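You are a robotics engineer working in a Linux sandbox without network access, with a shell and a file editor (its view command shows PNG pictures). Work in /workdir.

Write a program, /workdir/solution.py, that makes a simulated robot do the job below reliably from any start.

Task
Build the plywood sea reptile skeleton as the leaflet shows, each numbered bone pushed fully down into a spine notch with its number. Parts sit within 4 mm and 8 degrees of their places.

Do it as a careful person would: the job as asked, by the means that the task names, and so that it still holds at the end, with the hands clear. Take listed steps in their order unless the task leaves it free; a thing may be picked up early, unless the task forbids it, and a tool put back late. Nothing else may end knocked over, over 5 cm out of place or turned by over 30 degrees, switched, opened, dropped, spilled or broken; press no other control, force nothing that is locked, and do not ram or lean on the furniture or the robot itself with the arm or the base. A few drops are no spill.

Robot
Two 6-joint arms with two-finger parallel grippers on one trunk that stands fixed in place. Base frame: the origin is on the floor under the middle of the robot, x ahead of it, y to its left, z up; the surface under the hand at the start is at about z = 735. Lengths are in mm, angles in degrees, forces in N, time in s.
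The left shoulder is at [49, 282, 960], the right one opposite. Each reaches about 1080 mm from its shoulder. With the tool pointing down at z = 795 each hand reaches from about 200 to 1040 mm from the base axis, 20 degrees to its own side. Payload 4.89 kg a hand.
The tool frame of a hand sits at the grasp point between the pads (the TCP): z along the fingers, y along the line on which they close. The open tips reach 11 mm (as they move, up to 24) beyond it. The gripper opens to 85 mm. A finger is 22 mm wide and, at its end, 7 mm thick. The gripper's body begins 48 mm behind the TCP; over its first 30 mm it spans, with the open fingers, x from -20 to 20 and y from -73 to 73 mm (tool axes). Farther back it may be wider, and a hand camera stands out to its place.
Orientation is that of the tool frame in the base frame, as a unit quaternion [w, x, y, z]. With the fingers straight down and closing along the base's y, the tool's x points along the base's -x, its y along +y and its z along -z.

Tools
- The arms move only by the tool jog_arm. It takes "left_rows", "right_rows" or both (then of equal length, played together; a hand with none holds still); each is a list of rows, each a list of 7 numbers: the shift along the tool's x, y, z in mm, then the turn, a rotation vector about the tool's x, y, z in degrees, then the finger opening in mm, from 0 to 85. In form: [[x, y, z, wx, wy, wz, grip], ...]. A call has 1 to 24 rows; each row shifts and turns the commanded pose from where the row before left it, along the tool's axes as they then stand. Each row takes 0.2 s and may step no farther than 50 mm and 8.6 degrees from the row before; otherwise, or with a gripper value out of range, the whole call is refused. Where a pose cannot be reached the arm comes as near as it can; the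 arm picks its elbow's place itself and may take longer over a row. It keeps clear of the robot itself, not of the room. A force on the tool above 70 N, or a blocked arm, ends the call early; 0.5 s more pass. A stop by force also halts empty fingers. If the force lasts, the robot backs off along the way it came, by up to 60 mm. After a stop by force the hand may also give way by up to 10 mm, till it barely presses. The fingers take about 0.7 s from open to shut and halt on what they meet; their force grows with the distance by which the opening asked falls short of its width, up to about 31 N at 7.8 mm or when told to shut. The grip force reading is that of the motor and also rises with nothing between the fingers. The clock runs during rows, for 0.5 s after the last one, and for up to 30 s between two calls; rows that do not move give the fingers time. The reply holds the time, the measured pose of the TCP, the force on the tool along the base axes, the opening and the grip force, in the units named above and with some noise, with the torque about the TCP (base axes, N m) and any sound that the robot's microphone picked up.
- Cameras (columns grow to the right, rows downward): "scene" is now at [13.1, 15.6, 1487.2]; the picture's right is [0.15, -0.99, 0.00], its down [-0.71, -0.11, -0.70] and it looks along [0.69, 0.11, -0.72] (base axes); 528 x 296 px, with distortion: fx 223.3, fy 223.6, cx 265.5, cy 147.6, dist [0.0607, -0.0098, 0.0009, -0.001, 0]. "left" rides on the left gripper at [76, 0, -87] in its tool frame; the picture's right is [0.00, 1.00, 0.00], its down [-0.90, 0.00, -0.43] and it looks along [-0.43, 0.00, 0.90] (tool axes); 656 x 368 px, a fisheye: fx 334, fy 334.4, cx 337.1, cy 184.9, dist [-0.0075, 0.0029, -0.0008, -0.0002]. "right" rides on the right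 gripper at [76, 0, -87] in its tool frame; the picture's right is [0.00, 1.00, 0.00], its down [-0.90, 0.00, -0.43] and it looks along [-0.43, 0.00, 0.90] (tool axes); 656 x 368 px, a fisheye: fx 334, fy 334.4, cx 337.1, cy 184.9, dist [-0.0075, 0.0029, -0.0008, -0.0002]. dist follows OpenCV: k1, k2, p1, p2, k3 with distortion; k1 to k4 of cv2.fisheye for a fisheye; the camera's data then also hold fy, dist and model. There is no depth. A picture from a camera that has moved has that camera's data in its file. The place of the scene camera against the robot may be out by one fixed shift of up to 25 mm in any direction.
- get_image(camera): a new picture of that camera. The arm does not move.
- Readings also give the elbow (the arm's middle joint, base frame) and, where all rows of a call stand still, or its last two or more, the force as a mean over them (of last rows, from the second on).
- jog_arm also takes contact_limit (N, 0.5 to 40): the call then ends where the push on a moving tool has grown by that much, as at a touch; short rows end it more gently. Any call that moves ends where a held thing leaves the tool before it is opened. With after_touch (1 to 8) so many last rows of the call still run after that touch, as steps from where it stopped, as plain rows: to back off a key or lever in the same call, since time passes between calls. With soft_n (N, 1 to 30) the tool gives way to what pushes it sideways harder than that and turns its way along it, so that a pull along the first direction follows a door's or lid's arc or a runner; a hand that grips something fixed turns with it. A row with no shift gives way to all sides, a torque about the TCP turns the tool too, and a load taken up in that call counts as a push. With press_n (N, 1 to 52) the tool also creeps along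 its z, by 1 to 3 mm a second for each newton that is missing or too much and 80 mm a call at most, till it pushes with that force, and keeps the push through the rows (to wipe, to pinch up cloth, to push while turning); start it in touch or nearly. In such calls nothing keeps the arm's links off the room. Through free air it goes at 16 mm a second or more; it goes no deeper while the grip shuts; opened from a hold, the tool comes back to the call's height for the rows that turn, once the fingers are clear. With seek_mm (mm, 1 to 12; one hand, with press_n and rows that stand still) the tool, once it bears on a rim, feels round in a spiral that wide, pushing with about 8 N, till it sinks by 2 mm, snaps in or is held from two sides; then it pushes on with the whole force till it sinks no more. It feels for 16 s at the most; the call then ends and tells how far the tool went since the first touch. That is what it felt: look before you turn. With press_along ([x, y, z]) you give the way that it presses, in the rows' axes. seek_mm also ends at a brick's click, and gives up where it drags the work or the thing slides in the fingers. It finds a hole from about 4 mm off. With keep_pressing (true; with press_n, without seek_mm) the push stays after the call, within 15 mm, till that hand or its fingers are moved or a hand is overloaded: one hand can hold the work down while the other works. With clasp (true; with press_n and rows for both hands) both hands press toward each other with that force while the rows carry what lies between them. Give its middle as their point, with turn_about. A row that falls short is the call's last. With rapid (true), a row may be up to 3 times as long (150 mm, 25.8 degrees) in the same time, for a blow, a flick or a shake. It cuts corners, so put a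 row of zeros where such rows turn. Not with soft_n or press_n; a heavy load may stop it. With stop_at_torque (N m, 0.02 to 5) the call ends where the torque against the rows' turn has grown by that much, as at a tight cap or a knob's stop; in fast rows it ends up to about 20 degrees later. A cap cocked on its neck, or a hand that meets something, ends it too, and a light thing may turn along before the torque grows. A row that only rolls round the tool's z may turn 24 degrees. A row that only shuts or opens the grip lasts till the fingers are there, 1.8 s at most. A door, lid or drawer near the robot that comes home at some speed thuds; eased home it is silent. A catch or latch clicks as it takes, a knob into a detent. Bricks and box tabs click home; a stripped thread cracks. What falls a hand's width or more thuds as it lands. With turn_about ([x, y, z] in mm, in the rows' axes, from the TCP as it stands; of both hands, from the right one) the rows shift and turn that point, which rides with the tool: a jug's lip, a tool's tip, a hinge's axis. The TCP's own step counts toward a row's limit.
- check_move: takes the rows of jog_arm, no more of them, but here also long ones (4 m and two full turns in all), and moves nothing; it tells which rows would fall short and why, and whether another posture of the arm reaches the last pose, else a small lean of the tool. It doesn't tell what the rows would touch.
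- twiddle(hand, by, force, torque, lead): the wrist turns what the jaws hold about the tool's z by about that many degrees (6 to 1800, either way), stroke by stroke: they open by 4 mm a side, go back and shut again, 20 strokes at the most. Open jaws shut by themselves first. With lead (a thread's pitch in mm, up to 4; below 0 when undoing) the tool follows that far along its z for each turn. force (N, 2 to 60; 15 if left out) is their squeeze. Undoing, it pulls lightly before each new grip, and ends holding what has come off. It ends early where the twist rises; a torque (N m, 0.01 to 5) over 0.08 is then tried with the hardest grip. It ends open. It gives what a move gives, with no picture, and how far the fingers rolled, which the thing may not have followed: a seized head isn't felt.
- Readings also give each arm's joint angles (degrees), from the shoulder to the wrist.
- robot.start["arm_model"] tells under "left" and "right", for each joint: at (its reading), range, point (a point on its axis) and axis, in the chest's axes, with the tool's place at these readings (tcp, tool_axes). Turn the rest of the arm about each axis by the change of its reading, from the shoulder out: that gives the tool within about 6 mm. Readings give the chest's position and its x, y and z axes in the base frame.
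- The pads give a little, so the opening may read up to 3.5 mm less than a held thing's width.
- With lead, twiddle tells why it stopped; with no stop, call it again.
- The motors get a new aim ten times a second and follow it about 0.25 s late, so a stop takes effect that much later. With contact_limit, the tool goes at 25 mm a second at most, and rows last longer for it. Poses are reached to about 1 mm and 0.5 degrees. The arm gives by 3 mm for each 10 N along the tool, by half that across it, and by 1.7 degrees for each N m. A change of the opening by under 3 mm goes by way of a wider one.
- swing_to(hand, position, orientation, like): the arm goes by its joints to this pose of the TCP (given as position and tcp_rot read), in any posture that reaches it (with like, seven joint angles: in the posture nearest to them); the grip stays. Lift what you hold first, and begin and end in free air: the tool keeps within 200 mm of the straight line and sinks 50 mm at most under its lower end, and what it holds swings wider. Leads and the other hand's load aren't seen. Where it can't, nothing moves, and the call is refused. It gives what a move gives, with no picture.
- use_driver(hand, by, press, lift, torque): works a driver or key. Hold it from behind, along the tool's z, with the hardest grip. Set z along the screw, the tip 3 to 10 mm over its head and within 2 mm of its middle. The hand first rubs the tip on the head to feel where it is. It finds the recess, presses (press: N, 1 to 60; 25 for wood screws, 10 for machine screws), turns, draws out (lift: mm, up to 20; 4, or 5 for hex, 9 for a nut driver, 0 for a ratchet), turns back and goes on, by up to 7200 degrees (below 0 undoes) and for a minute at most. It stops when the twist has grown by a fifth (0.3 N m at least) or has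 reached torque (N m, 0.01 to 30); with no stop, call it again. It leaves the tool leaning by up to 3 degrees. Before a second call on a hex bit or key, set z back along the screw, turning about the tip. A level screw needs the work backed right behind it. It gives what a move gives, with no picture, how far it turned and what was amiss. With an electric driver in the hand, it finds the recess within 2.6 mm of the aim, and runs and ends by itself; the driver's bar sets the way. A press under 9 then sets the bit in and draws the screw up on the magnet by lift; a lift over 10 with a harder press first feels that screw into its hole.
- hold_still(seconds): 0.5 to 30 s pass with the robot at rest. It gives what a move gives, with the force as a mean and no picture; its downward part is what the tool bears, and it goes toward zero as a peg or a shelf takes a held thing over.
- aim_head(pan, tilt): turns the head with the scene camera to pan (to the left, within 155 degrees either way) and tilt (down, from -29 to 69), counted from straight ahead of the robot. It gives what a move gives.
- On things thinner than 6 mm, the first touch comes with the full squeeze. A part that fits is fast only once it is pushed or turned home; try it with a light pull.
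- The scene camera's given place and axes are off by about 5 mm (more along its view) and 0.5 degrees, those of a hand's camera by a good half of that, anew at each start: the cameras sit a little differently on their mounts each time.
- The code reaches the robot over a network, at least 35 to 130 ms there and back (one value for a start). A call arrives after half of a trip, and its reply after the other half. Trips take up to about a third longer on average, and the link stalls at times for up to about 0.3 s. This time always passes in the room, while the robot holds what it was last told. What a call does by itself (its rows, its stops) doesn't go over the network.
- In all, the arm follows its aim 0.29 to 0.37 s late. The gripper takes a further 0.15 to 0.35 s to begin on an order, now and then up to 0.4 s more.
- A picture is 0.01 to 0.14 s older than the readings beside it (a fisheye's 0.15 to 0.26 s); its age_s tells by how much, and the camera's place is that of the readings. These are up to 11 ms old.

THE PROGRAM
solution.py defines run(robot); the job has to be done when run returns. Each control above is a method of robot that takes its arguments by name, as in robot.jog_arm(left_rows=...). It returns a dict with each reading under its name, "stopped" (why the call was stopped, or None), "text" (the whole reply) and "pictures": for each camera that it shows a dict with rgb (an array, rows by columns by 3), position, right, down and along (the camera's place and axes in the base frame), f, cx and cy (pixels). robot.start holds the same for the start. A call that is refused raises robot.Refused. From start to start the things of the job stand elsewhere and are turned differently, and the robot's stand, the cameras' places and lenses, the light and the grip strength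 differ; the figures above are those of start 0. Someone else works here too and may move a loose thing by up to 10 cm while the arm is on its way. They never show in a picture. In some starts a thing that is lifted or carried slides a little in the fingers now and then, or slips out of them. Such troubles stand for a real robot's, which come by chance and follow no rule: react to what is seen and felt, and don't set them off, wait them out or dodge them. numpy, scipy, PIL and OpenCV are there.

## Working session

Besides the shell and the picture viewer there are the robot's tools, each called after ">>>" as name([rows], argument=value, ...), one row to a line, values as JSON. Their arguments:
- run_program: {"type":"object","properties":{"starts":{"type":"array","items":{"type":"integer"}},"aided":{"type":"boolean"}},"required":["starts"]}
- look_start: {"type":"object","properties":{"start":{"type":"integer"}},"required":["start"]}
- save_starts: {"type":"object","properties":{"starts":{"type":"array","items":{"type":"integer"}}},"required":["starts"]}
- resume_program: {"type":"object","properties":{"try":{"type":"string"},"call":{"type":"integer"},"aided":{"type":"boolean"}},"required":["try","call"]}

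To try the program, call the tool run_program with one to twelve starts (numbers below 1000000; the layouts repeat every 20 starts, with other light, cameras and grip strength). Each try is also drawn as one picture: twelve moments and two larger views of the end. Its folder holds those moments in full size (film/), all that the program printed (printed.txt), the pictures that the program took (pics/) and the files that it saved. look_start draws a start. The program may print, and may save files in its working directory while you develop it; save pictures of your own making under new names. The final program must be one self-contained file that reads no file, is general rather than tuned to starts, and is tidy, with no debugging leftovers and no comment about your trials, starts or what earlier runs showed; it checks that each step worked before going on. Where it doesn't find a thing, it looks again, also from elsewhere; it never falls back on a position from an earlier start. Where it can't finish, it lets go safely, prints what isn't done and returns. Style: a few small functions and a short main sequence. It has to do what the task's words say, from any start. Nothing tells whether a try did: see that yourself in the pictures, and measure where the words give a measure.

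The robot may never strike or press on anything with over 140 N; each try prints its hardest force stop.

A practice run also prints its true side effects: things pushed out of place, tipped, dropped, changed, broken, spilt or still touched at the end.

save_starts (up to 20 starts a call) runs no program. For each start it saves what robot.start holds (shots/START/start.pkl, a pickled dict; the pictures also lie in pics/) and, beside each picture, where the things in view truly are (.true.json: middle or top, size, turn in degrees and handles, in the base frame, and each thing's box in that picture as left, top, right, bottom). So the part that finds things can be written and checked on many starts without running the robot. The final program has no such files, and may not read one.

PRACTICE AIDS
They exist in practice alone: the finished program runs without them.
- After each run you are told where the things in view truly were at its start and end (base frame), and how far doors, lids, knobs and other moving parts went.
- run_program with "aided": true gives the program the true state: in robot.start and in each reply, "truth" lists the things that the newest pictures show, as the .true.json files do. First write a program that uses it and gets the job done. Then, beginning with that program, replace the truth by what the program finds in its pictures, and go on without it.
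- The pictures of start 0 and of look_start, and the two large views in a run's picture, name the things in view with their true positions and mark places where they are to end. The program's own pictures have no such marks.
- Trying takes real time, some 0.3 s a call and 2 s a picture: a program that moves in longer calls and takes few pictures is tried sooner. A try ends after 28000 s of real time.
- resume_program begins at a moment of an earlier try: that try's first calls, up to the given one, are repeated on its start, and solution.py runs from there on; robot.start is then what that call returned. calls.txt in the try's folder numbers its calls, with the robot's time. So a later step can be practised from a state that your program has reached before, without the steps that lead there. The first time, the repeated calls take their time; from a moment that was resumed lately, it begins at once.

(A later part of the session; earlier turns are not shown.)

```bash
cd /workdir; ls; wc -l src/*.py dev/*.py
```

```text
build.sh
dev
pics
py
runs
shots
solution.py
src
start0
v
   249 src/a_geom.py
   164 src/b_kit.py
   238 src/c_vision.py
   153 src/d_arm.py
   191 src/e_cell.py
   337 src/f_task.py
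    33 dev/ba.py
   126 dev/c_vision_old.py
    42 dev/cam.py
     8 dev/e1.py
    20 dev/e2.py
    24 dev/e3.py
    30 dev/e4.py
    41 dev/e5.py
   103 dev/e6.py
    25 dev/e7.py
   110 dev/e8.py
    12 dev/e9.py
    62 dev/fake.py
    44 dev/lib0.py
    24 dev/m0.py
    31 dev/rec.py
    12 dev/t1.py
     8 dev/t10.py
     8 dev/t11.py
     9 dev/t12.py
     8 dev/t13.py
     7 dev/t14.py
    13 dev/t15.py
     4 dev/t16.py
    45 dev/t17.py
    11 dev/t18.py
    17 dev/t19.py
    49 dev/t2.py
    10 dev/t20.py
    15 dev/t21.py
     6 dev/t22.py
    10 dev/t23.py
    15 dev/t24.py
     6 dev/t25.py
    17 dev/t26.py
    15 dev/t27.py
    18 dev/t28.py
    28 dev/t29.py
    14 dev/t3.py
    17 dev/t30.py
     9 dev/t31.py
     5 dev/t4.py
    26 dev/t5.py
    13 dev/t6.py
    11 dev/t7.py
    10 dev/t8.py
    10 dev/t9.py
    48 dev/trace.py
    87 dev/vis.py
  2648 total
```

```bash
cd /workdir; cat src/a_geom.py src/b_kit.py
```

```text
from collections import namedtuple
from contextlib import suppress
from functools import cached_property, lru_cache
from itertools import islice, product

import cv2
import numpy as np
from scipy.ndimage import distance_transform_edt
from scipy.spatial import cKDTree
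from scipy.spatial.transform import Rotation

EX, EY, EZ = np.eye(3)
inv = np.linalg.inv
FAR = 25.0


# ---------------------------------------------------------------- poses (4 x 4 matrices, mm and degrees)

def dot(a, b):
    return np.einsum("...i,...i->...", a, b)


def norm(vectors):
    return np.sqrt(dot(vectors, vectors))


def unit(vectors):
    return vectors / (norm(vectors)[..., None] + 1e-12)


def shift(x=0.0, y=0.0, z=0.0):
    pose = np.eye(4)
    pose[:3, 3] = x, y, z
    return pose


def turn(axis, degrees=1.0):
    pose = np.eye(4)
    pose[:3, :3] = Rotation.from_rotvec(np.multiply(axis, degrees), degrees=True).as_matrix()
    return pose


def frame(origin, x, y, z):
    pose = shift(*origin)
    pose[:3, :3] = np.column_stack([x, y, z])
    return pose


def frames(origins, x, y):
    """A stack of poses with these origins and x axes, their y axes as near y as can be."""
    poses = np.tile(np.eye(4), (len(origins), 1, 1))
    x, z = unit(x), unit(np.cross(x, y))
    poses[:, :3] = np.stack(np.broadcast_arrays(x, np.cross(z, x), z, origins), -1)
    return poses


def twist(step, about=np.eye(4)):
    """The motion by six numbers: a shift along and a turn about the axes of a pose."""
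    return about @ shift(*step[:3]) @ turn(step[3:]) @ inv(about)


def carry(pose, points):
    """Points moved by a pose, or by each of a stack of poses."""
    points = np.asarray(points, float)
    return points @ np.swapaxes(pose[..., :3, :3], -1, -2) + (pose[..., None, :3, 3] if points.ndim > 1 else pose[..., :3, 3])


def rotvec(pose):
    return Rotation.from_matrix(pose[:3, :3]).as_rotvec(degrees=True)


def lean(poses):
    """How far a tool is tilted from pointing straight down."""
    return np.degrees(np.arccos(np.clip(-poses[..., 2, 2], -1, 1)))


def random_search(score, spread):
    """The step, of about this spread, that score(steps, stage) rates highest."""
    random, mean, scatter = np.random.default_rng(0), np.zeros(len(spread)), np.eye(len(spread))
    for stage in range(8):
        trials = random.multivariate_normal(mean, scatter, 1200)
        elite = trials[np.argsort(0.003 * dot(trials, trials) - score(trials * spread, stage))[:40]]
        mean, scatter = elite[:10].mean(0), 1.5 * np.cov(elite.T) + 1e-3 * np.eye(len(spread))
    return mean * spread


# ---------------------------------------------------------------- shapes

class Prism:
    """An outline in the x-z plane, drawn out along y to a thickness."""

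    def __init__(self, outline, thickness, pose=np.eye(4)):
        self.outline = np.array(outline, float)
        if cv2.contourArea(self.outline.astype(np.float32), oriented=True) < 0:
            self.outline = self.outline[::-1]
        self.half, self.pose, self.back = thickness / 2, pose, inv(pose)
        low, high = self.outline.min(0), self.outline.max(0)
        self.low, self.high = np.insert(low, 1, -self.half), np.insert(high, 1, self.half)
        self.cell, self.corner, self.field = max(0.25, (high - low).max() / 900), low - 12, None

    def flat_distance(self, x, z):
        if self.field is None:
            size = np.ceil((self.outline.max(0) + 12 - self.corner) / self.cell).astype(int)
            mask = np.zeros(size[::-1], np.uint8)
            cv2.fillPoly(mask, [np.round((self.outline - self.corner) / self.cell * 16).astype(np.int32)], 1, shift=4)
            spread = [cv2.distanceTransform(m, cv2.DIST_L2, 5) for m in (1 - mask, mask)]
            self.field = (spread[0] - spread[1]).T * self.cell
        u, v = (x - self.corner[0]) / self.cell + 0.5, (z - self.corner[1]) / self.cell + 0.5
        i, j = np.clip(u, 0, self.field.shape[0] - 1), np.clip(v, 0, self.field.shape[1] - 1)
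        return self.field[i.astype(int), j.astype(int)] + np.hypot(u - i, v - j) * self.cell

    def distance(self, points):
        x, y, z = np.moveaxis(carry(self.back, points), -1, 0)
        return np.maximum(self.flat_distance(x, z), np.abs(y) - self.half)

    def hides(self, eye, points):
        eye, ray = carry(self.back, eye), self.back[:3, :3] @ (points - eye).T + 1e-9
        a, b = (self.low + 0.1 - eye)[:, None] / ray, (self.high - 0.1 - eye)[:, None] / ray
        near, far = np.maximum(np.minimum(a, b).max(0), 0), np.minimum(np.maximum(a, b).min(0), 1 - 0.8 / norm(ray.T))
        hit = near < far
        if hit.any():
            along = np.linspace(near[hit], far[hit], 12)
            hit[hit] = (self.flat_distance(eye[0] + along * ray[0, hit], eye[2] + along * ray[2, hit]) < -0.3).any(0)
        return hit

    def edges(self, gap):
        """Rows of point, tangent and the normals of the two faces that meet there."""
        rows = []
        ring = np.insert(self.outline, 1, 0, axis=1)
        for before, a, b in zip(np.roll(ring, 1, 0), ring, np.roll(ring, -1, 0)):
            along, earlier = unit(b - a), unit(a - before)
            for side in (-EY, EY):
                rows += [(p + side * self.half, along, side, np.cross(EY, along)) for p in dots(a, b, gap)]
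            if self.half > 3 and along @ earlier < 0.75:
                rows += [(p, EY, np.cross(EY, earlier), np.cross(EY, along))
                         for p in dots(a - EY * self.half, a + EY * self.half, gap)]
        return moved_edges(self.pose, np.array(rows))


def dots(a, b, gap):
    count = max(1, round(norm(b - a) / gap))
    return a + np.outer((np.arange(count) + 0.5) / count, b - a)


def moved_edges(pose, edges):
    edges = edges @ pose[:3, :3].T
    edges[:, 0] += pose[:3, 3]
    return edges


def box(x, y, z):
    return Prism([(x[0], z[0]), (x[1], z[0]), (x[1], z[1]), (x[0], z[1])], abs(y[1] - y[0]), shift(y=np.mean(y)))


def slab(outline, z):
    return Prism(outline, z[1] - z[0], frame((0, 0, np.mean(z)), EX, -EZ, EY))


def tube(radius, start, end):
    around = np.linspace(0, 2 * np.pi, 10, endpoint=False)
    along = np.subtract(end, start, dtype=float)
    middle = frames([np.add(start, end) / 2], np.cross(along, (1, 2, 3)), along)[0]
    return Prism(radius * np.column_stack([np.cos(around), np.sin(around)]), norm(along), middle)


def mirrored(half):
    return list(half) + [(-x, z) for x, z in half[::-1]]


class Shape:
    """Prisms, and lines printed on them as (closed ring of points, normal)."""

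    def __init__(self, prisms, prints=(), gap=1.5):
        self.prisms = prisms
        edges = np.vstack([p.edges(gap) for p in prisms])
        corners = np.vstack([carry(p.pose, np.insert(p.outline, 1, s * p.half, axis=1)) for p in prisms for s in (1, -1)])
        self.low, self.high = corners.min(0), corners.max(0)
        self.middle, self.radius = (self.low + self.high) / 2, norm(self.high - self.low) / 2
        probes = [edges[:, 0] + 0.7 * (edges[:, i] - 0.5 * edges[:, 5 - i]) for i in (2, 3)]
        edges = edges[(self.distance(probes[0]) > 0) & (self.distance(probes[1]) > 0)]
        lines = [(p, unit(b - a), normal, normal) for ring, normal in prints
                 for a, b in zip(ring, np.roll(ring, -1, 0)) for p in dots(a, b, gap)]
        self.edges = np.vstack([edges, np.reshape(lines, (-1, 4, 3))])
        self.points = np.vstack([edges[::2 if gap < 2 else 1, 0], corners])

    def near(self, points, margin):
        inside = np.abs(points - self.middle) < self.high - self.middle + margin
        return inside[..., 0] & inside[..., 1] & inside[..., 2]

    def distance(self, points):
        """How far these points lie outside the shape, up to FAR."""
        found, near = np.full(points.shape[:-1], FAR), self.near(points, FAR)
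        if near.any():
            found[near] = np.minimum(np.min([p.distance(points[near]) for p in self.prisms], axis=0), FAR)
        return found


class Body:
    """A shape at a pose. It moves along with the parent that it sits on."""

    lost = False

    def __init__(self, shape, pose, parent=None):
        self.shape, self.local, self.parent = shape, pose, parent

    @property
    def pose(self):
        return self.parent.pose @ self.local if self.parent else self.local

    @pose.setter
    def pose(self, pose):
        self.local = inv(self.parent.pose) @ pose if self.parent else pose

    @property
    def middle(self):
        return carry(self.pose, self.shape.middle)

    def attach(self, parent):
        self.parent, self.pose = parent, self.pose

    def sits_on(self, other):
        return self is other or bool(self.parent) and self.parent.sits_on(other)

    def distance(self, points):
        return self.shape.distance(carry(inv(self.pose), points))

    def hides(self, eye, points):
        back = inv(self.pose)
        eye, points = carry(back, eye), carry(back, points)
        return np.any([p.hides(eye, points) for p in self.shape.prisms], axis=0)


def clearance(points, bodies):
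    return np.min([body.distance(points) for body in bodies], axis=0)


def gaps(shape, poses, bodies):
    """For each pose of a shape: its gap to the nearest of the bodies, up to FAR."""
    poses = np.reshape(poses, (-1, 4, 4))
    least = np.full(len(poses), FAR)
    for body in bodies:
        there = inv(body.pose) @ poses
        back = inv(there)
        near = (body.shape.near(carry(there, shape.middle), shape.radius + FAR)
                & shape.near(carry(back, body.shape.middle), body.shape.radius + FAR))
        if near.any():
            least[near] = np.min([least[near], body.shape.distance(carry(there[near], shape.points)).min(1),
                                  shape.distance(carry(back[near], body.shape.points)).min(1)], axis=0)
    return least


# ---------------------------------------------------------------- the kit (x across a part, y through it, z up)

DOWN = frame((0, 0, 0), -EX, EY, -EZ)
ACROSS = turn(EZ, 90)
FLIP = turn(EZ, 180)
PAD_SPOTS = ((0, 9, 1), (6, 5, 2), (-6, 5, 2), (0, 2.8, 2), (9, 2.5, 2.5), (-9, 2.5, 2.5))  # aside, from the tip, cost


def tip_reach(opening):
    return np.interp(opening, [0, 22, 40, 60, 85], [24, 24, 22.4, 18.8, 10.7])


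class Kind:
    """A kind of part: its shape, the tool's poses for a firm grip and the width held so.

    It goes in by stages, each from a height over its seat at which it must line up with an opening to a height at which it is inside.
    slack is how far it may sit off its seat, along and about its axes."""

    def __init__(self, name, shape, firm, span, stages, slack=(3, 3, 2.5, 6, 6, 7), number=None):
        self.name, self.shape, self.firm, self.span = name, shape, firm, span
        self.stages, self.slack, self.number = stages, slack, number

    def pinches(self):
        """Where two fingers can hold it, by the faces or by facing edges: middle, axis, width and cost."""
        prism = self.shape.prisms[0]
        rim = np.array([edge for edge in prism.edges(6) if edge[2] @ EY > 0.9 and abs(edge[1] @ EY) < 0.1])
        points, normals = rim[:, 0] * (1, 0, 1), rim[:, 3]
        for point, normal in zip(points, normals):
            if prism.distance(point - 4 * normal) < 0:
                yield point - 4 * normal, EY, 2 * prism.half, 0
            ray = point - np.outer(np.arange(5, 68, 0.5), normal)
            end = ray[(prism.distance(ray) > 0).argmax()]
            facing = -normal @ normals[norm(points - end).argmin()]
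            if facing > 0.92 and norm(end - point) > 5.2 and normal @ (1, 0, 0.01) > 0:
                yield (point + end) / 2, normal, norm(end - point), 20 * (1 - facing)

    @cached_property
    def grips(self):
        """Arrays of the tool's pose in the part's frame, the width held and the cost. Firm grips cost less than 1."""
        found = [(pose @ flip, self.span, k / 10) for k, pose in enumerate(self.firm) for flip in (np.eye(4), FLIP)]
        rolls = [turn(EY, angle) @ flip for angle in range(0, 360, 15) for flip in (np.eye(4), FLIP)]
        for middle, axis, span, cost in self.pinches() if self.stages else ():
            start = frames([middle], np.cross(axis, EZ if axis is EY else EY), axis)[0]
            cost += norm(middle - self.shape.middle) / 60
            for aside, depth, weak in PAD_SPOTS:
                found += [(pose, span, cost + weak) for pose in start @ rolls @ shift(aside, 0, depth - tip_reach(span))]
        return [np.array(column) for column in zip(*found)]


def plate(outline):
    return Shape([Prism(outline, 4)])


def top_grip(x, z):
    """The tool's pose for holding a part by its faces from above, the finger tips at this point."""
    return shift(x, 0, z + 24) @ DOWN


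def bone(number, name, top, flank):
    """A tab on top, a flank on each side, and between them a slot. The slot ends at z = 0, 28 mm under the top."""
    mouth = flank[-1][1]
    half = [(4, top), (7, top - 3), (7, top - 16), *flank, (3.7, mouth), (2.2, mouth + 2), (2.2, top - 28)]
    slot = top - 28 - mouth
    return Kind(name, plate(np.subtract(mirrored(half), (0, top - 28))), [ACROSS @ top_grip(0, 14.5)], 14,
                [(slot + 9, slot + 2.5)], number=number)


def oval(x, y, z, wide, high):
    around = np.linspace(0, 2 * np.pi, 14, endpoint=False)
    return np.column_stack([x + wide * np.cos(around), np.full(14, y), z + high * np.sin(around)]), np.sign(y) * EY


def plinth_shape():
    corners = ((90, 35), (-90, 35), (-90, -35), (90, -35))
    rim = [(x + 20 * np.cos(a), y + 20 * np.sin(a))
           for k, (x, y) in enumerate(corners) for a in np.radians(np.linspace(0, 90, 7) + 90 * k)]
    walls = [wall for x in SOCKETS for s in (1, -1) for wall in (
        box((x + s * 4.25, x + s * 9), (-22.2, 22.2), (13, 25)), box((x - 9, x + 9), (s * 22.2, s * 28), (13, 25)))]
    return Shape([slab(rim, (0, 13))] + walls, gap=2)


def spine_outline():
    outline = [(208, 66), (208, 87), (206, 89), (194, 89), (192, 86.5), (192, 74)]
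    for _, x, floor, slope in NOTCHES:
        fore, aft = floor + 9 + slope, floor + 9 - slope
        outline += [(x + 3.7, fore), (x + 2.2, fore - 2), (x + 2.2, floor), (x - 2.2, floor), (x - 2.2, aft - 2), (x - 3.7, aft)]
    outline += [(-160, 26.6), (-190.4, 17.9), (-194.3, 12.7), (-142.7, 3.2), (-99.3, 0)]
    for x in SOCKETS:
        outline += [(x - 3.7, 0), (x - 2.2, 2), (x - 2.2, 6), (x + 2.2, 6), (x + 2.2, 2), (x + 3.7, 0)]
    return outline + [(85, 0), (203, 60.4)]


def rails(kind):
    """The pairs of rails that a part stands between on the tray."""
    spans = ((-86, -55), (54, 85)) if kind is SPINE else ((kind.shape.low[0] - 1.2, kind.shape.high[0] + 1.2),)
    return Shape([box(span, (s * 2.7, s * 7.25), (0, 10.3)) for span in spans for s in (1, -1)], gap=2.5)


SOCKETS = (-55, 55)
NOTCHES = [  # number, place along the spine, height of the floor, rise of the rim
    (1, 164.3, 56, 1.4), (1, 140.3, 45.4, 1.4), (1, 116.3, 35, 1.6), (2, 90, 27, 0.6), (3, 66, 24.2, 0), (4, 44, 25.2, 0),
    (5, 22, 26.2, 0), (6, 0, 27, 0), (5, -22, 26, 0), (4, -44, 24.9, 0), (3, -66, 23.8, 0.2), (2, -90, 22, 0.4),
    (7, -118, 19.8, 0.3), (7, -144, 18.3, 0.2)]
NECK = bone(1, "neck bone", 43, [(12, 19), (22, 13), (23, 5.7), (16, 0)])
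FLIPPERS = bone(2, "flipper pair", 68, [(20, 47), (36, 38), (60, 31), (78, 16.4), (86, 0), (74, 0), (62, 2.3), (44, 12.4),
                                        (30, 27), (12, 30), (9, 25)])
RIB3 = bone(3, "rib 3", 62, [(10.5, 43.2), (21.7, 33.5), (27.7, 23), (30, 10), (25, 0), (19, 0), (22, 10), (18.6, 23),
                             (11.6, 31.1), (9, 32.6), (9, 19)])
RIB4 = bone(4, "rib 4", 71, [(13.5, 50.8), (26.5, 41), (34.1, 28.2), (37, 13), (32, 0), (26, 0), (29, 13), (24.5, 29.8),
                             (14.6, 39.8), (9, 41.3), (9, 28)])
RIB5 = bone(5, "rib 5", 80, [(18.7, 57.8), (32, 47.5), (40.6, 33.2), (44, 16), (39, 0), (33, 0), (36, 15.6), (30.5, 35.6),
                             (18.2, 47.9), (9, 50.2), (9, 37)])
RIB6 = bone(6, "rib 6", 89, [(22.3, 65.7), (36.9, 54.4), (47.2, 37.9), (51, 18.8), (46, 0), (40, 0), (43, 18.4), (36.6, 41.2),
                             (21.1, 56.5), (9, 58.1), (9, 46)])
TAIL = bone(7, "tail bone", 40, [(14, 12), (14, 0)])
STAND = Kind("stand", plate(mirrored([(2.2, 94), (2.2, 101), (3.7, 103), (11, 103), (11, 45), (20, 22.3), (20, 1.6), (18.5, 0)])),
             [ACROSS @ top_grip(0, 77)], 22, [(12, 0.5)], (2.5, 2.5, 3, 1.6, 2, 4))
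SPINE = Kind("spine", plate(spine_outline()), [top_grip(x, z) for x, z in ((11, 14), (-20, 14), (82, 14), (-85, 11))], 4,
             [(15, 9), (6, 0.5)], (2.8, 3, 2.2, 5, 1.5, 3))
SKULL = Kind("skull", Shape([Prism([(-18, 0), (-21.5, 12), (-15, 25), (7, 26), (22, 17), (41, 12), (42.5, 4.5), (30, 0)], 12)],
                            [oval(x, y, 17.3, 5.5, high) for x, high in ((-6.5, 3), (10, 4.7)) for y in (-6, 6)]),
             [top_grip(0, 9)], 12, [(14, 10)])
PLINTH = Kind("plinth", plinth_shape(), [shift(x) @ ACROSS @ top_grip(0, 14.5) for x in SOCKETS], 18, [], (15, 15, 3, 2, 2, 6))

TABLE_LEVEL = 735
FELT = np.array([(-276.7, -427.8, 0), (26.7, -427.8, 0), (26.7, 427.8, 0), (-276.7, 427.8, 0)])
TRAY = Shape([slab([(-284.3, -439), (34.3, -439), (34.3, 439), (-284.3, 439)], (-9.5, 0))], [(FELT, EZ)], gap=4)
TABLE = Shape([slab([(-900, -1100), (500, -1100), (500, 1100), (-900, 1100)], (-60, -9))], gap=100)
LEAFLET = Shape([Prism([(-4, 0), (97, 283), (110, 283), (190, 0)], 428)], gap=10)
PAGE_FOOT = np.array([(0, -210, 0), (36, -210, 100), (36, 210, 100), (0, 210, 0)])
RACK = [  # the tray's holders in the leaflet's order: what stands in each, and where
    (STAND, 0, 300), (STAND, 0, 385), (SPINE, 0, 0), (RIB5, 0, -280), (RIB5, -125, -385), (RIB6, -60, -275), (RIB3, -190, -390),
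    (RIB3, -190, 385), (RIB4, -125, -290), (RIB4, -60, -385), (FLIPPERS, -130, 340), (FLIPPERS, -65, 340), (TAIL, -250, -385),
    (TAIL, -250, 300), (NECK, -250, -300), (NECK, -190, 290), (NECK, -250, 385)]


def seats(kind):
    """The poses that a part may have on the part that bears it."""
    if kind is SKULL:
        return [shift(200, 0, 75)]
    if kind is PLINTH:
        places = [shift(-212) @ ACROSS]
    elif kind is STAND:
        places = [shift(x, 0, 13) @ ACROSS for x in SOCKETS]
    elif kind is SPINE:
        places = [shift(z=101)]
    else:
        places = [shift(x, 0, floor) @ ACROSS for number, x, floor, _ in NOTCHES if number == kind.number]
    return [place @ flip for place in places for flip in (np.eye(4), FLIP)]


class Part(Body):
    """A part of the kit. It is lost while its pose is only a guess, and placed once it was seen on its seat."""

    def __init__(self, kind, pose, parent=None, lost=False):
        super().__init__(kind.shape, pose, parent)
        self.kind, self.lost, self.placed, self.tries, self.searches = kind, lost, False, 0, 0

    def seated(self):
        """Whether it sits on one of its seats, well within what the job allows."""
        offs = [inv(seat) @ self.local for seat in seats(self.kind)]
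        return any((np.abs([*off[:3, 3], *rotvec(off)]) < self.kind.slack).all() for off in offs)
```

```bash
cd /workdir; cat src/c_vision.py src/d_arm.py
```

```text
# ---------------------------------------------------------------- pictures, and fitting shapes to their edges

EDGE = 0.4
BOLD_EDGE = 1.0
SURE = 0.5


def lookup(image, at):
    flat = np.ascontiguousarray(at, np.float32).reshape(-1, 2)
    rows = np.pad(flat, ((0, -len(flat) % 1024), (0, 0))).reshape(-1, 1024, 2)
    found = cv2.remap(image, rows, None, cv2.INTER_LINEAR)
    return found.reshape(-1, *image.shape[2:])[:len(flat)].reshape(at.shape[:-1] + image.shape[2:])


class View:
    """A picture. Its camera stands at holder @ mount[0]; the mount is shared by all pictures of a camera."""

    def __init__(self, picture, holder, mount, blockers=()):
        self.data, self.holder, self.mount, self.blockers = picture, holder, mount, list(blockers)
        self.rgb = np.asarray(picture["rgb"])

    @cached_property
    def slopes(self):
        smooth = cv2.GaussianBlur(self.rgb.astype(np.float32), (0, 0), 0.7)
        light = np.sqrt(cv2.GaussianBlur(smooth.mean(2), (0, 0), 3) + 8)[..., None]
        return [cv2.Scharr(smooth, cv2.CV_32F, dx, 1 - dx) / 32 / light for dx in (1, 0)]

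    @property
    def pose(self):
        return self.holder @ self.mount[0]

    def project(self, points):
        x, y, z = np.moveaxis(carry(inv(self.pose), points), -1, 0)
        k, r = self.data["dist"], np.hypot(x, y) + 1e-9
        a = np.arctan2(r, z)
        scale = a * (1 + a * a * (k[0] + a * a * (k[1] + a * a * (k[2] + a * a * k[3])))) / r
        return np.stack([self.data["f"] * x * scale + self.data["cx"], self.data["fy"] * y * scale + self.data["cy"]], -1)

    def shows(self, points, scene=()):
        off = self.project(points) - np.array(self.rgb.shape[1::-1]) / 2
        seen = (norm(off) < self.rgb.shape[1] / 2 - 8) & (np.abs(off[:, 1]) < len(self.rgb) / 2 - 5)
        eye, points = self.pose[:3, 3], points[seen]
        ray, length, free = unit(points - eye), norm(points - eye), np.ones(len(points), bool)
        for body in dict.fromkeys([*self.blockers, *scene]):
            middle = body.middle - eye
            ahead = ray @ middle
            along = np.clip(ahead, 0, length)
            near = free & (along * (along - 2 * ahead) + middle @ middle < (body.shape.radius + 3) ** 2)
            if near.any():
                free[near] = ~body.hides(eye, points[near])
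        seen[seen] = free
        return seen

    def visible_edges(self, body, scene=()):
        edges = moved_edges(body.pose, body.shape.edges)
        sight = unit(self.pose[:3, 3] - edges[:, 0])
        facing = np.einsum("nij,nj->ni", edges[:, 1:], sight)
        edges = edges[(facing[:, 1:].max(1) > 0.05) & (np.abs(facing[:, 0]) < 0.95)]
        return edges[self.shows(edges[:, 0], [body, *scene])]

    def across(self, edges):
        """Where the edge points appear, and the picture's direction across them."""
        at = self.project(edges[:, 0])
        return at, unit(self.project(edges[:, 0] + edges[:, 1]) - at)[:, ::-1] * (1, -1)

    def sensitivity(self, points, normal):
        """Pixels across an edge for each mm that a point moves along x, y and z."""
        at = self.project(points)
        return np.column_stack([dot(self.project(points + 0.1 * e) - at, normal) * 10 for e in np.eye(3)])

    def peaks(self, at, normal, reach):
        """At each half pixel along the normals: how clear an edge peaks there (0 to 1), and its exact offset."""
        steps = np.arange(-reach - 0.5, reach + 0.6, 0.5)
        gx, gy = (lookup(slope, at[:, None] + steps[:, None] * normal[:, None]) for slope in self.slopes)
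        slope = gx * normal[:, None, :1] + gy * normal[:, None, 1:]
        strength = norm(slope) ** 5 / (dot(gx, gx) + dot(gy, gy) + 1e-9) ** 2
        left, mid, right = strength[:, :-2], strength[:, 1:-1], strength[:, 2:]
        between = np.clip((right - left) / np.maximum(2 * mid - left - right, 1e-6), -1, 1)
        return ((mid > left) & (mid >= right)) * mid ** 2 / (mid ** 2 + EDGE ** 2), steps[1:-1] + between / 4


def motion_rows(pull, points, about):
    pull = pull @ about[:3, :3]
    return np.hstack([pull, np.radians(np.cross(carry(inv(about), points), pull))])


def coarse_step(rows, clear, spread):
    """The step that puts most edge points near peaks. rows turn a step into pixel offsets."""
    every = len(rows) // 900 + 1
    rows, clear = rows[::every], clear[::every]

    def score(steps, stage):
        blur = max(2.5 - 0.3 * stage, 1)
        near = np.max([np.exp(-0.125 * (k / blur) ** 2) * np.roll(clear, k, axis=1) for k in range(-12, 13)], axis=0)
        index = np.clip(np.round(2 * steps @ rows.T).astype(int) + near.shape[1] // 2, 0, near.shape[1] - 1)
        return near[np.arange(len(rows)), index].mean(1)

    return random_search(score, spread)


def fit(views, group, leeway, scene=(), about=None, mount_leeway=0.0):
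    """Moves the first body of a rigid group (and the camera's mount) till its edges lie on those of the pictures.

    leeway is how far it may be off along and about its own axes, or those of about.
    Returns the share of its edges that match."""
    body, spread = group[0], np.maximum(np.concatenate([leeway, np.broadcast_to(mount_leeway, 6)]), 1e-4)
    about, total = body.pose @ shift(*body.shape.middle) if about is None else about, np.zeros(12)
    for stage, reach in enumerate((25, 2, 1.5, 1.2, 1, 1, 1)):
        if stage < 2:
            pairs = [(view, np.vstack([view.visible_edges(member, [*scene, *group]) for member in group])) for view in views]
            pairs = [(view, moved_edges(inv(body.pose), edges)) for view, edges in pairs if len(edges) > 8]
            if not pairs:
                return 0.0
        found = []
        for view, local in pairs:
            edges = moved_edges(body.pose, local)
            at, normal = view.across(edges)
            pull = view.sensitivity(edges[:, 0], normal)
            rows = np.hstack([motion_rows(pull, edges[:, 0], about), -motion_rows(pull, edges[:, 0], view.pose)])
            found.append((rows, *view.peaks(at, normal, max(reach, 4))))
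        rows, clear, offset = map(np.vstack, zip(*found))
        weight = clear * np.exp(-0.5 * (offset / reach) ** 2)
        offset, weight = offset[np.arange(len(rows)), weight.argmax(1)], weight.max(1)
        trust = weight / (reach * reach + 2 * offset ** 2)
        step = coarse_step(rows, clear, spread) if stage == 0 else np.linalg.solve(
            np.diag(spread ** -2) + rows.T @ (rows * trust[:, None]), rows.T @ (offset * trust) - total / spread ** 2)
        total += step
        body.pose = twist(step[:6], about) @ body.pose
        if np.any(mount_leeway):
            views[0].mount[0] = views[0].mount[0] @ twist(step[6:])
    return weight.mean()


def find_patch(views, corners, coloured, guess, spread):
    """The pose of a flat rectangle of one colour. It is sought along x, along y and about z from the guess."""
    u, v = np.random.default_rng(0).uniform(-0.12, 1.12, (2, 500, 1))
    points = corners[0] + u * (corners[1] - corners[0]) + v * (corners[3] - corners[0])
    inside = np.where((np.abs(u - 0.5) < 0.5) & (np.abs(v - 0.5) < 0.5), 1, -1)[:, 0]
    votes = [(np.where(coloured(*np.moveaxis(view.rgb + 8.0, 2, 0)), 1, -1) * (view.rgb.max(2) > 35)).astype(np.float32)
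             for view in views]

    def poses(steps):
        angle = np.radians(steps[:, 2:])
        return guess @ frames(steps * (1, 1, 0), np.cos(angle) * EX + np.sin(angle) * EY, EY)

    def score(steps, _):
        moved = carry(poses(steps), points)
        return sum(lookup(vote, view.project(moved)) @ inside for view, vote in zip(views, votes)) / len(points)

    return poses(random_search(score, np.array(spread))[None])[0]


# ---------------------------------------------------------------- finding a part wherever it lies

def strange_edges(view, scene):
    """For each pixel: how far off the nearest edge is that the scene doesn't explain, and that edge's normal."""
    gx, gy = view.slopes
    xx, xy, yy = dot(gx, gx), dot(gx, gy), dot(gy, gy)
    angle, power = np.arctan2(2 * xy, xx - yy) / 2, np.sqrt(xx + yy)
    normal, pixels = np.dstack([np.cos(angle), np.sin(angle)]), np.dstack(np.indices(power.shape)[::-1])
    ridge = (power > BOLD_EDGE) & (power >= lookup(power, pixels + normal)) & (power > lookup(power, pixels - normal))
    known = np.zeros(power.shape, np.uint8)
    for body in scene:
        edges = view.visible_edges(body, scene)
        ends = np.stack([view.project(edges[:, 0] + s * edges[:, 1]) for s in (-2, 2)], 1)
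        cv2.polylines(known, list(np.round(ends * 4).astype(np.int32)), False, 1, 2, shift=2)
    distance, nearest = distance_transform_edt(~ridge | (known > 0), return_indices=True)
    return distance.astype(np.float32), normal[tuple(nearest)]


def edge_cloud(views, scene, low, high):
    """The points in a box at which strange edges of several pictures meet: position, tangent and certainty."""
    maps = [strange_edges(view, scene) for view in views]
    directions = unit(np.random.default_rng(0).normal(size=(200, 3))).astype(np.float32)
    coarse = np.stack(np.mgrid[low[0]:high[0]:12, low[1]:high[1]:12, 0:1], -1)[:, :, 0]

    def fine(values):
        return cv2.resize(values.astype(np.float32), None, fx=6, fy=6)

    cloud = [np.zeros((0, 7))]
    for z in np.arange(low[2], high[2], 2):
        layer, hits = coarse + z * EZ, []
        for view, (distance, _) in zip(views, maps):
            away = norm(layer - view.pose[:3, 3])
            reach = np.where(away < 520, 0.4 + 1.2 * view.data["f"] / away, -1)
            hits.append(cv2.remap(distance, fine(view.project(layer)), None, cv2.INTER_LINEAR, borderValue=FAR) < fine(reach))
        chosen = np.sum(hits, axis=0) >= 3
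        points, hits = fine(layer)[chosen].astype(float), np.array(hits)[:, chosen].T
        free = clearance(points, scene) > 1.5
        points, hits = points[free], hits[free]
        if len(points):
            seen = np.array([view.shows(points, scene) for view in views]).T
            planes = np.stack([unit(view.sensitivity(points, lookup(normal, view.project(points))))
                               for view, (_, normal) in zip(views, maps)], 1).astype(np.float32)
            hits &= seen
            support = np.zeros((len(points), len(directions)), np.float32)
            for hit, plane in zip(hits.T, planes.swapaxes(0, 1)):
                support[hit] += np.exp(-(plane[hit] @ directions.T / 0.2) ** 2)
            weight = hits * np.exp(-(np.einsum("nvi,ni->nv", planes, directions[support.argmax(1)]) / 0.25) ** 2)
            spreads, axes = np.linalg.eigh(np.einsum("nv,nvi,nvj->nij", weight, planes, planes))
            certainty = (weight.sum(1) - 1.5) / np.maximum(seen.sum(1) - 1, 4)
            cloud.append(np.column_stack([points, axes[..., 0], certainty])[(certainty > 0.25) & (spreads[:, 1] > 0.08)])
    return np.vstack(cloud)


def pair_frames(edges, first, second):
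    """For pairs of edge points: a frame that the pair fixes, and numbers that describe the pair in that frame."""
    line = edges[second, :3] - edges[first, :3]
    a, b = (edges[k, 3:6] * np.sign(dot(edges[k, 3:6], line) + 1e-9)[:, None] for k in (first, second))
    poses = frames(edges[first, :3] + line / 2, line, a)
    a, b = (np.einsum("ni,nij->nj", tangent, poses[:, :3, :3]) for tangent in (a, b))
    useful = (a[:, 1] > 0.5) & (a[:, 0] > 0.05) & (norm(line) > 12)
    return poses[useful], np.column_stack([norm(line), 14 * a[:, :2], 14 * b])[useful]


def likely_poses(shape, cloud, scene):
    """Distinct poses that put many of the shape's edges on the cloud and keep it out of the scene, best first."""
    random, model, tree = np.random.default_rng(0), shape.edges[:, :2].reshape(-1, 6), cKDTree(cloud[:, :3])
    drawn = random.choice(len(cloud), (4000, 100), p=cloud[:, 6] ** 2 / (cloud[:, 6] ** 2).sum())
    near = norm(cloud[drawn[:, 1:], :3] - cloud[drawn[:, :1], :3]) < min(1.6 * shape.radius, 150)
    there, wanted = pair_frames(cloud, drawn[:, 0], drawn[np.arange(len(drawn)), 1 + near.argmax(1)])
    here, known = pair_frames(model, *random.integers(len(model), size=(2, 60000)))
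    poses = (there[:, None] @ inv(here)[cKDTree(known).query(wanted, 24)[1]]).reshape(-1, 4, 4)
    for count, keep in ((12, 6000), (50, 1200), (200, 500)):
        sample = model[random.choice(len(model), count)]
        distance, nearest = tree.query(carry(poses, sample[:, :3]), distance_upper_bound=5)
        match = np.vstack([cloud, np.zeros(7)])[nearest]
        parallel = dot(sample[:, 3:] @ poses[:, :3, :3].swapaxes(1, 2), match[..., 3:6]) ** 4
        score = (np.sqrt(match[..., 6]) * parallel * np.exp(-(distance / 3) ** 2)).mean(1)
        poses = poses[np.argsort(-score)[:keep]]
    taken = []
    for pose in poses:
        points = carry(pose, shape.points)
        if all(other.query(points)[0].mean() > 2 for other in taken) and -5 < gaps(shape, pose, scene)[0] < 6:
            taken.append(cKDTree(points))
            yield pose


# ---------------------------------------------------------------- the hands

CAMERA = shift(76.3, 0, -86.6) @ turn(EY, -25.5) @ frame((0, 0, 0), EY, -EX, EZ)
WRIST = Shape([tube(45, (-145, 0, 0), (45, 0, 0)), tube(45, (-100, -45, 0), (-100, 175, 0))], gap=25)
FOREARM = Shape([tube(50, (0, 0, 0), (440, 0, 0))], gap=25)
UPPER_ARM = Shape([tube(74, (-70, 138, 0), (495, 138, 0))] + [tube(74, (x, -60, 0), (x, 215, 0)) for x in (0, 425)], gap=30)
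ROLL = 145
GAPE = 10


class Trouble(Exception):
    """A step did not work out."""


def gripper(opening, camera=True):
    return gripper_shape(round(np.clip(opening, 0, 85) / 2), camera)


@lru_cache(None)
def gripper_shape(h, camera):
    """The gripper with its fingers h from the middle, and its camera, in the tool frame."""
    tip = tip_reach(2 * h)
    prisms = [box((-20, 20), (-42, 42), (-80, -48)), box((-42, 42), (-45, 45), (-290, -80)), box((-66, -42), (-22, 22), (-165, -100))]
    prisms += [box((42, 100), (-25, 25), (-135, -80))] * camera
    for s in (1, -1):
        prisms += [Prism([(s * y, z) for y, z in outline], width, ACROSS) for width, outline in (
            (22, [(h, tip), (h + 7, tip), (h + 7, tip - 38), (h, tip - 38)]),
            (15, [(h + 7, tip - 5), (h + 12, tip - 5), (h + 13.5, tip - 40), (h + 7, tip - 40)]),
            (30, [(h + 1, tip - 38), (h + 14, tip - 39), (h + 31, tip - 46), (66 + h / 6, -68), (66, -92), (8, -92)]),
            (39, [(h + 1, tip - 62), (h + 18, tip - 62), (28, -85), (6, -85)]))]
    return Shape(prisms, gap=8)


def sight_pose(point, yaw, tilt, distance):
    """The tool's pose for looking at a point along this heading, tilted so far from straight down."""
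    line = shift(*point) @ turn(EZ, yaw) @ turn(EY, -tilt) @ shift(z=distance)
    return line @ turn(EY, 15) @ DOWN @ shift(*-CAMERA[:3, 3])


class Hand(Body):
    def __init__(self, robot, side):
        super().__init__(None, np.eye(4))
        self.robot, self.side, self.sign = robot, side, 1 if side == "left" else -1
        self.shoulder = robot.start["arm_model"][side]["point"][0] + np.array(robot.start["chest position"])
        self.mount, self.opening, self.other = [CAMERA], 85.0, None
        self.load, self.span, self.grip = None, 0, None
        self.note(robot.start)

    def limbs(self, poses):
        """For a stack of tool poses: the arm's shapes with their poses, and the last joint's turn (180 if out of reach)."""
        joint = carry(poses, (0, 0, -242)) - self.shoulder
        swing = np.arctan2(joint[:, 1:2], joint[:, :1]) + self.sign * np.arcsin(134 / np.maximum(norm(joint[:, :2]), 134))[:, None]
        out, side = np.cos(swing) * EX + np.sin(swing) * EY, np.cos(swing) * EY - np.sin(swing) * EX
        link = np.cross(poses[:, :3, 2], side)
        end = joint - 100 * unit(link) + self.sign * 127 * side
        radius, height = (end * out).sum(1, keepdims=True), end[:, 2:]
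        stretch = np.hypot(radius, height)
        rise = np.arctan2(height, radius) + np.arccos(np.minimum((425 ** 2 - 392 ** 2 + stretch ** 2) / (850 * stretch), 1))
        elbow = 425 * (np.cos(rise) * out + np.sin(rise) * EZ)
        roll = np.degrees(np.arccos(np.clip(-(poses[:, :3, 0] * unit(link)).sum(1), -1, 1)))
        within = (stretch[:, 0] < 810) & (stretch[:, 0] > 170) & (norm(link) > 0.4) & (np.minimum(joint, end)[:, 0] > 60)
        return [(WRIST, frames(self.shoulder + joint, link, self.sign * side)), (FOREARM, frames(self.shoulder + end, elbow - end, side)),
                (UPPER_ARM, frames(self.shoulder + 0 * end, elbow, -self.sign * side))], np.where(within, roll, 180)

    def roll(self, poses):
        return self.limbs(np.reshape(poses, (-1, 4, 4)))[1]

    def bodies(self, pose=None):
        """The gripper and the arm, as they are or at another pose."""
        pose = self.pose if pose is None else pose
        return [Body(self.shape, pose)] + [Body(shape, poses[0]) for shape, poses in self.limbs(pose[None])[0]]

    def raised(self, pose, height):
        """A pose lifted to this height, and drawn toward the shoulder as far as the arm's reach demands."""
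        inward = unit((self.shoulder - pose[:3, 3]) * (1, 1, 0))
        poses = np.array([shift(*(d * inward + (height - pose[2, 3]) * EZ)) @ pose for d in range(0, 200, 10)])
        return poses[(self.roll(poses) < ROLL).argmax()]

    def path(self, waypoints, stride):
        """The poses on the way through the waypoints, with a halt at each. The wrist turns the way that keeps it off its stops."""
        middle, poses = turn(EZ, -20 * self.sign) @ DOWN, []
        stops = [np.concatenate([pose[:3, 3], rotvec(pose @ middle.T)]) for pose in (self.pose, *waypoints)]
        for a, b in zip(stops, stops[1:]):
            count = int(np.ceil(max(norm((b - a)[:3]) / stride, norm((b - a)[3:]) / 8, 1)))
            poses += poses[-1:] + [twist(at) @ middle for at in np.linspace(a, b, count + 1)[1:]]
        return np.array(poses)

    def note(self, reply):
        """Takes in a reply's readings, and notices when the load has left the fingers."""
        w, *axis = reply[self.side + "_tcp_rot"]
        self.local = frame(reply[self.side + "_position"], *Rotation.from_quat([*axis, w]).as_matrix().T)
        self.width, self.time = reply[self.side + "_width"], reply["time"]
        self.shape = gripper(self.width)
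        if self.load and (self.width < self.span - 2.5 or "left the tool" in (reply.get("stopped") or "")):
            part, self.load = self.load, None
            part.attach(None)
            part.lost = True
            raise Trouble(f"the {part.kind.name} slipped out of the {self.side} hand")

    def move(self, *waypoints, stride=None, **options):
        """Goes straight from one waypoint to the next. Tells whether it got to the last."""
        poses = self.path(waypoints, stride or (30 if self.load else 45))
        steps = inv(np.concatenate([[self.pose], poses[:-1]])) @ poses
        rows = [[*step[:3, 3].tolist(), *rotvec(step).tolist(), float(self.opening)] for step in steps]
        for first in range(0, len(rows), 24):
            reply = self.robot.jog_arm(**{self.side + "_rows": rows[first:first + 24]}, **options)
            self.note(reply)
            miss = inv(self.pose) @ poses[:first + 24][-1]
            if reply["stopped"] or norm(miss[:3, 3]) > 7 or norm(rotvec(miss)) > 4:
                return False
        return True

    def creep(self, goal, way, distances):
        """Nears a goal along a line, and stops if it touches something. Small sideways errors are mended only in part,
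        since the arm moves in small jumps."""
        for distance in distances:
            error = goal[:3, 3] - distance * way - self.pose[:3, 3]
            ahead = (error @ way) * way
            step = ahead + (error - ahead) * np.clip(np.abs(error - ahead) / 2, 0.4, 1)
            turned = rotvec(inv(self.pose) @ goal)
            if not self.move(shift(*step) @ self.pose @ turn(turned, np.clip(norm(turned), 0.5, 1)), contact_limit=4):
                return False
        return True

    def line_up(self, goal, way, distance):
        """Gets exactly onto the line to a goal, at this distance from it."""
        for _ in range(6):
            error = goal[:3, 3] - distance * way - self.pose[:3, 3]
            if norm(np.cross(error, way)) < 0.6 and abs(error @ way) < 1 or not self.creep(goal, way, [distance]):
                return

    def set_opening(self, opening):
        for _ in range(2 * (opening != self.opening)):
            self.opening = opening
            reply = self.robot.jog_arm(**{self.side + "_rows": [[0, 0, 0, 0, 0, 0, float(opening)]]})
            self.note(reply)
            if not reply["stopped"]:
                return

    def let_go(self):
        """Opens the fingers and draws them back."""
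        self.load = None
        self.set_opening(self.span + GAPE)
        self.move(self.pose @ shift(z=-20), stride=10)
        self.move(self.pose @ shift(z=-25 - lean(self.pose) / 2))

    def picture(self):
        picture = self.robot.get_image(camera=self.side)["pictures"][self.side]
        axes = np.column_stack([picture["right"], picture["down"], picture["along"]]) @ CAMERA[:3, :3].T
        self.local = frame(self.pose[:3, 3], *Rotation.from_matrix(axes).as_matrix().T)
        return View(picture, self.pose, self.mount, [Body(gripper(self.width, camera=False), self.pose), *self.other.bodies()])
```

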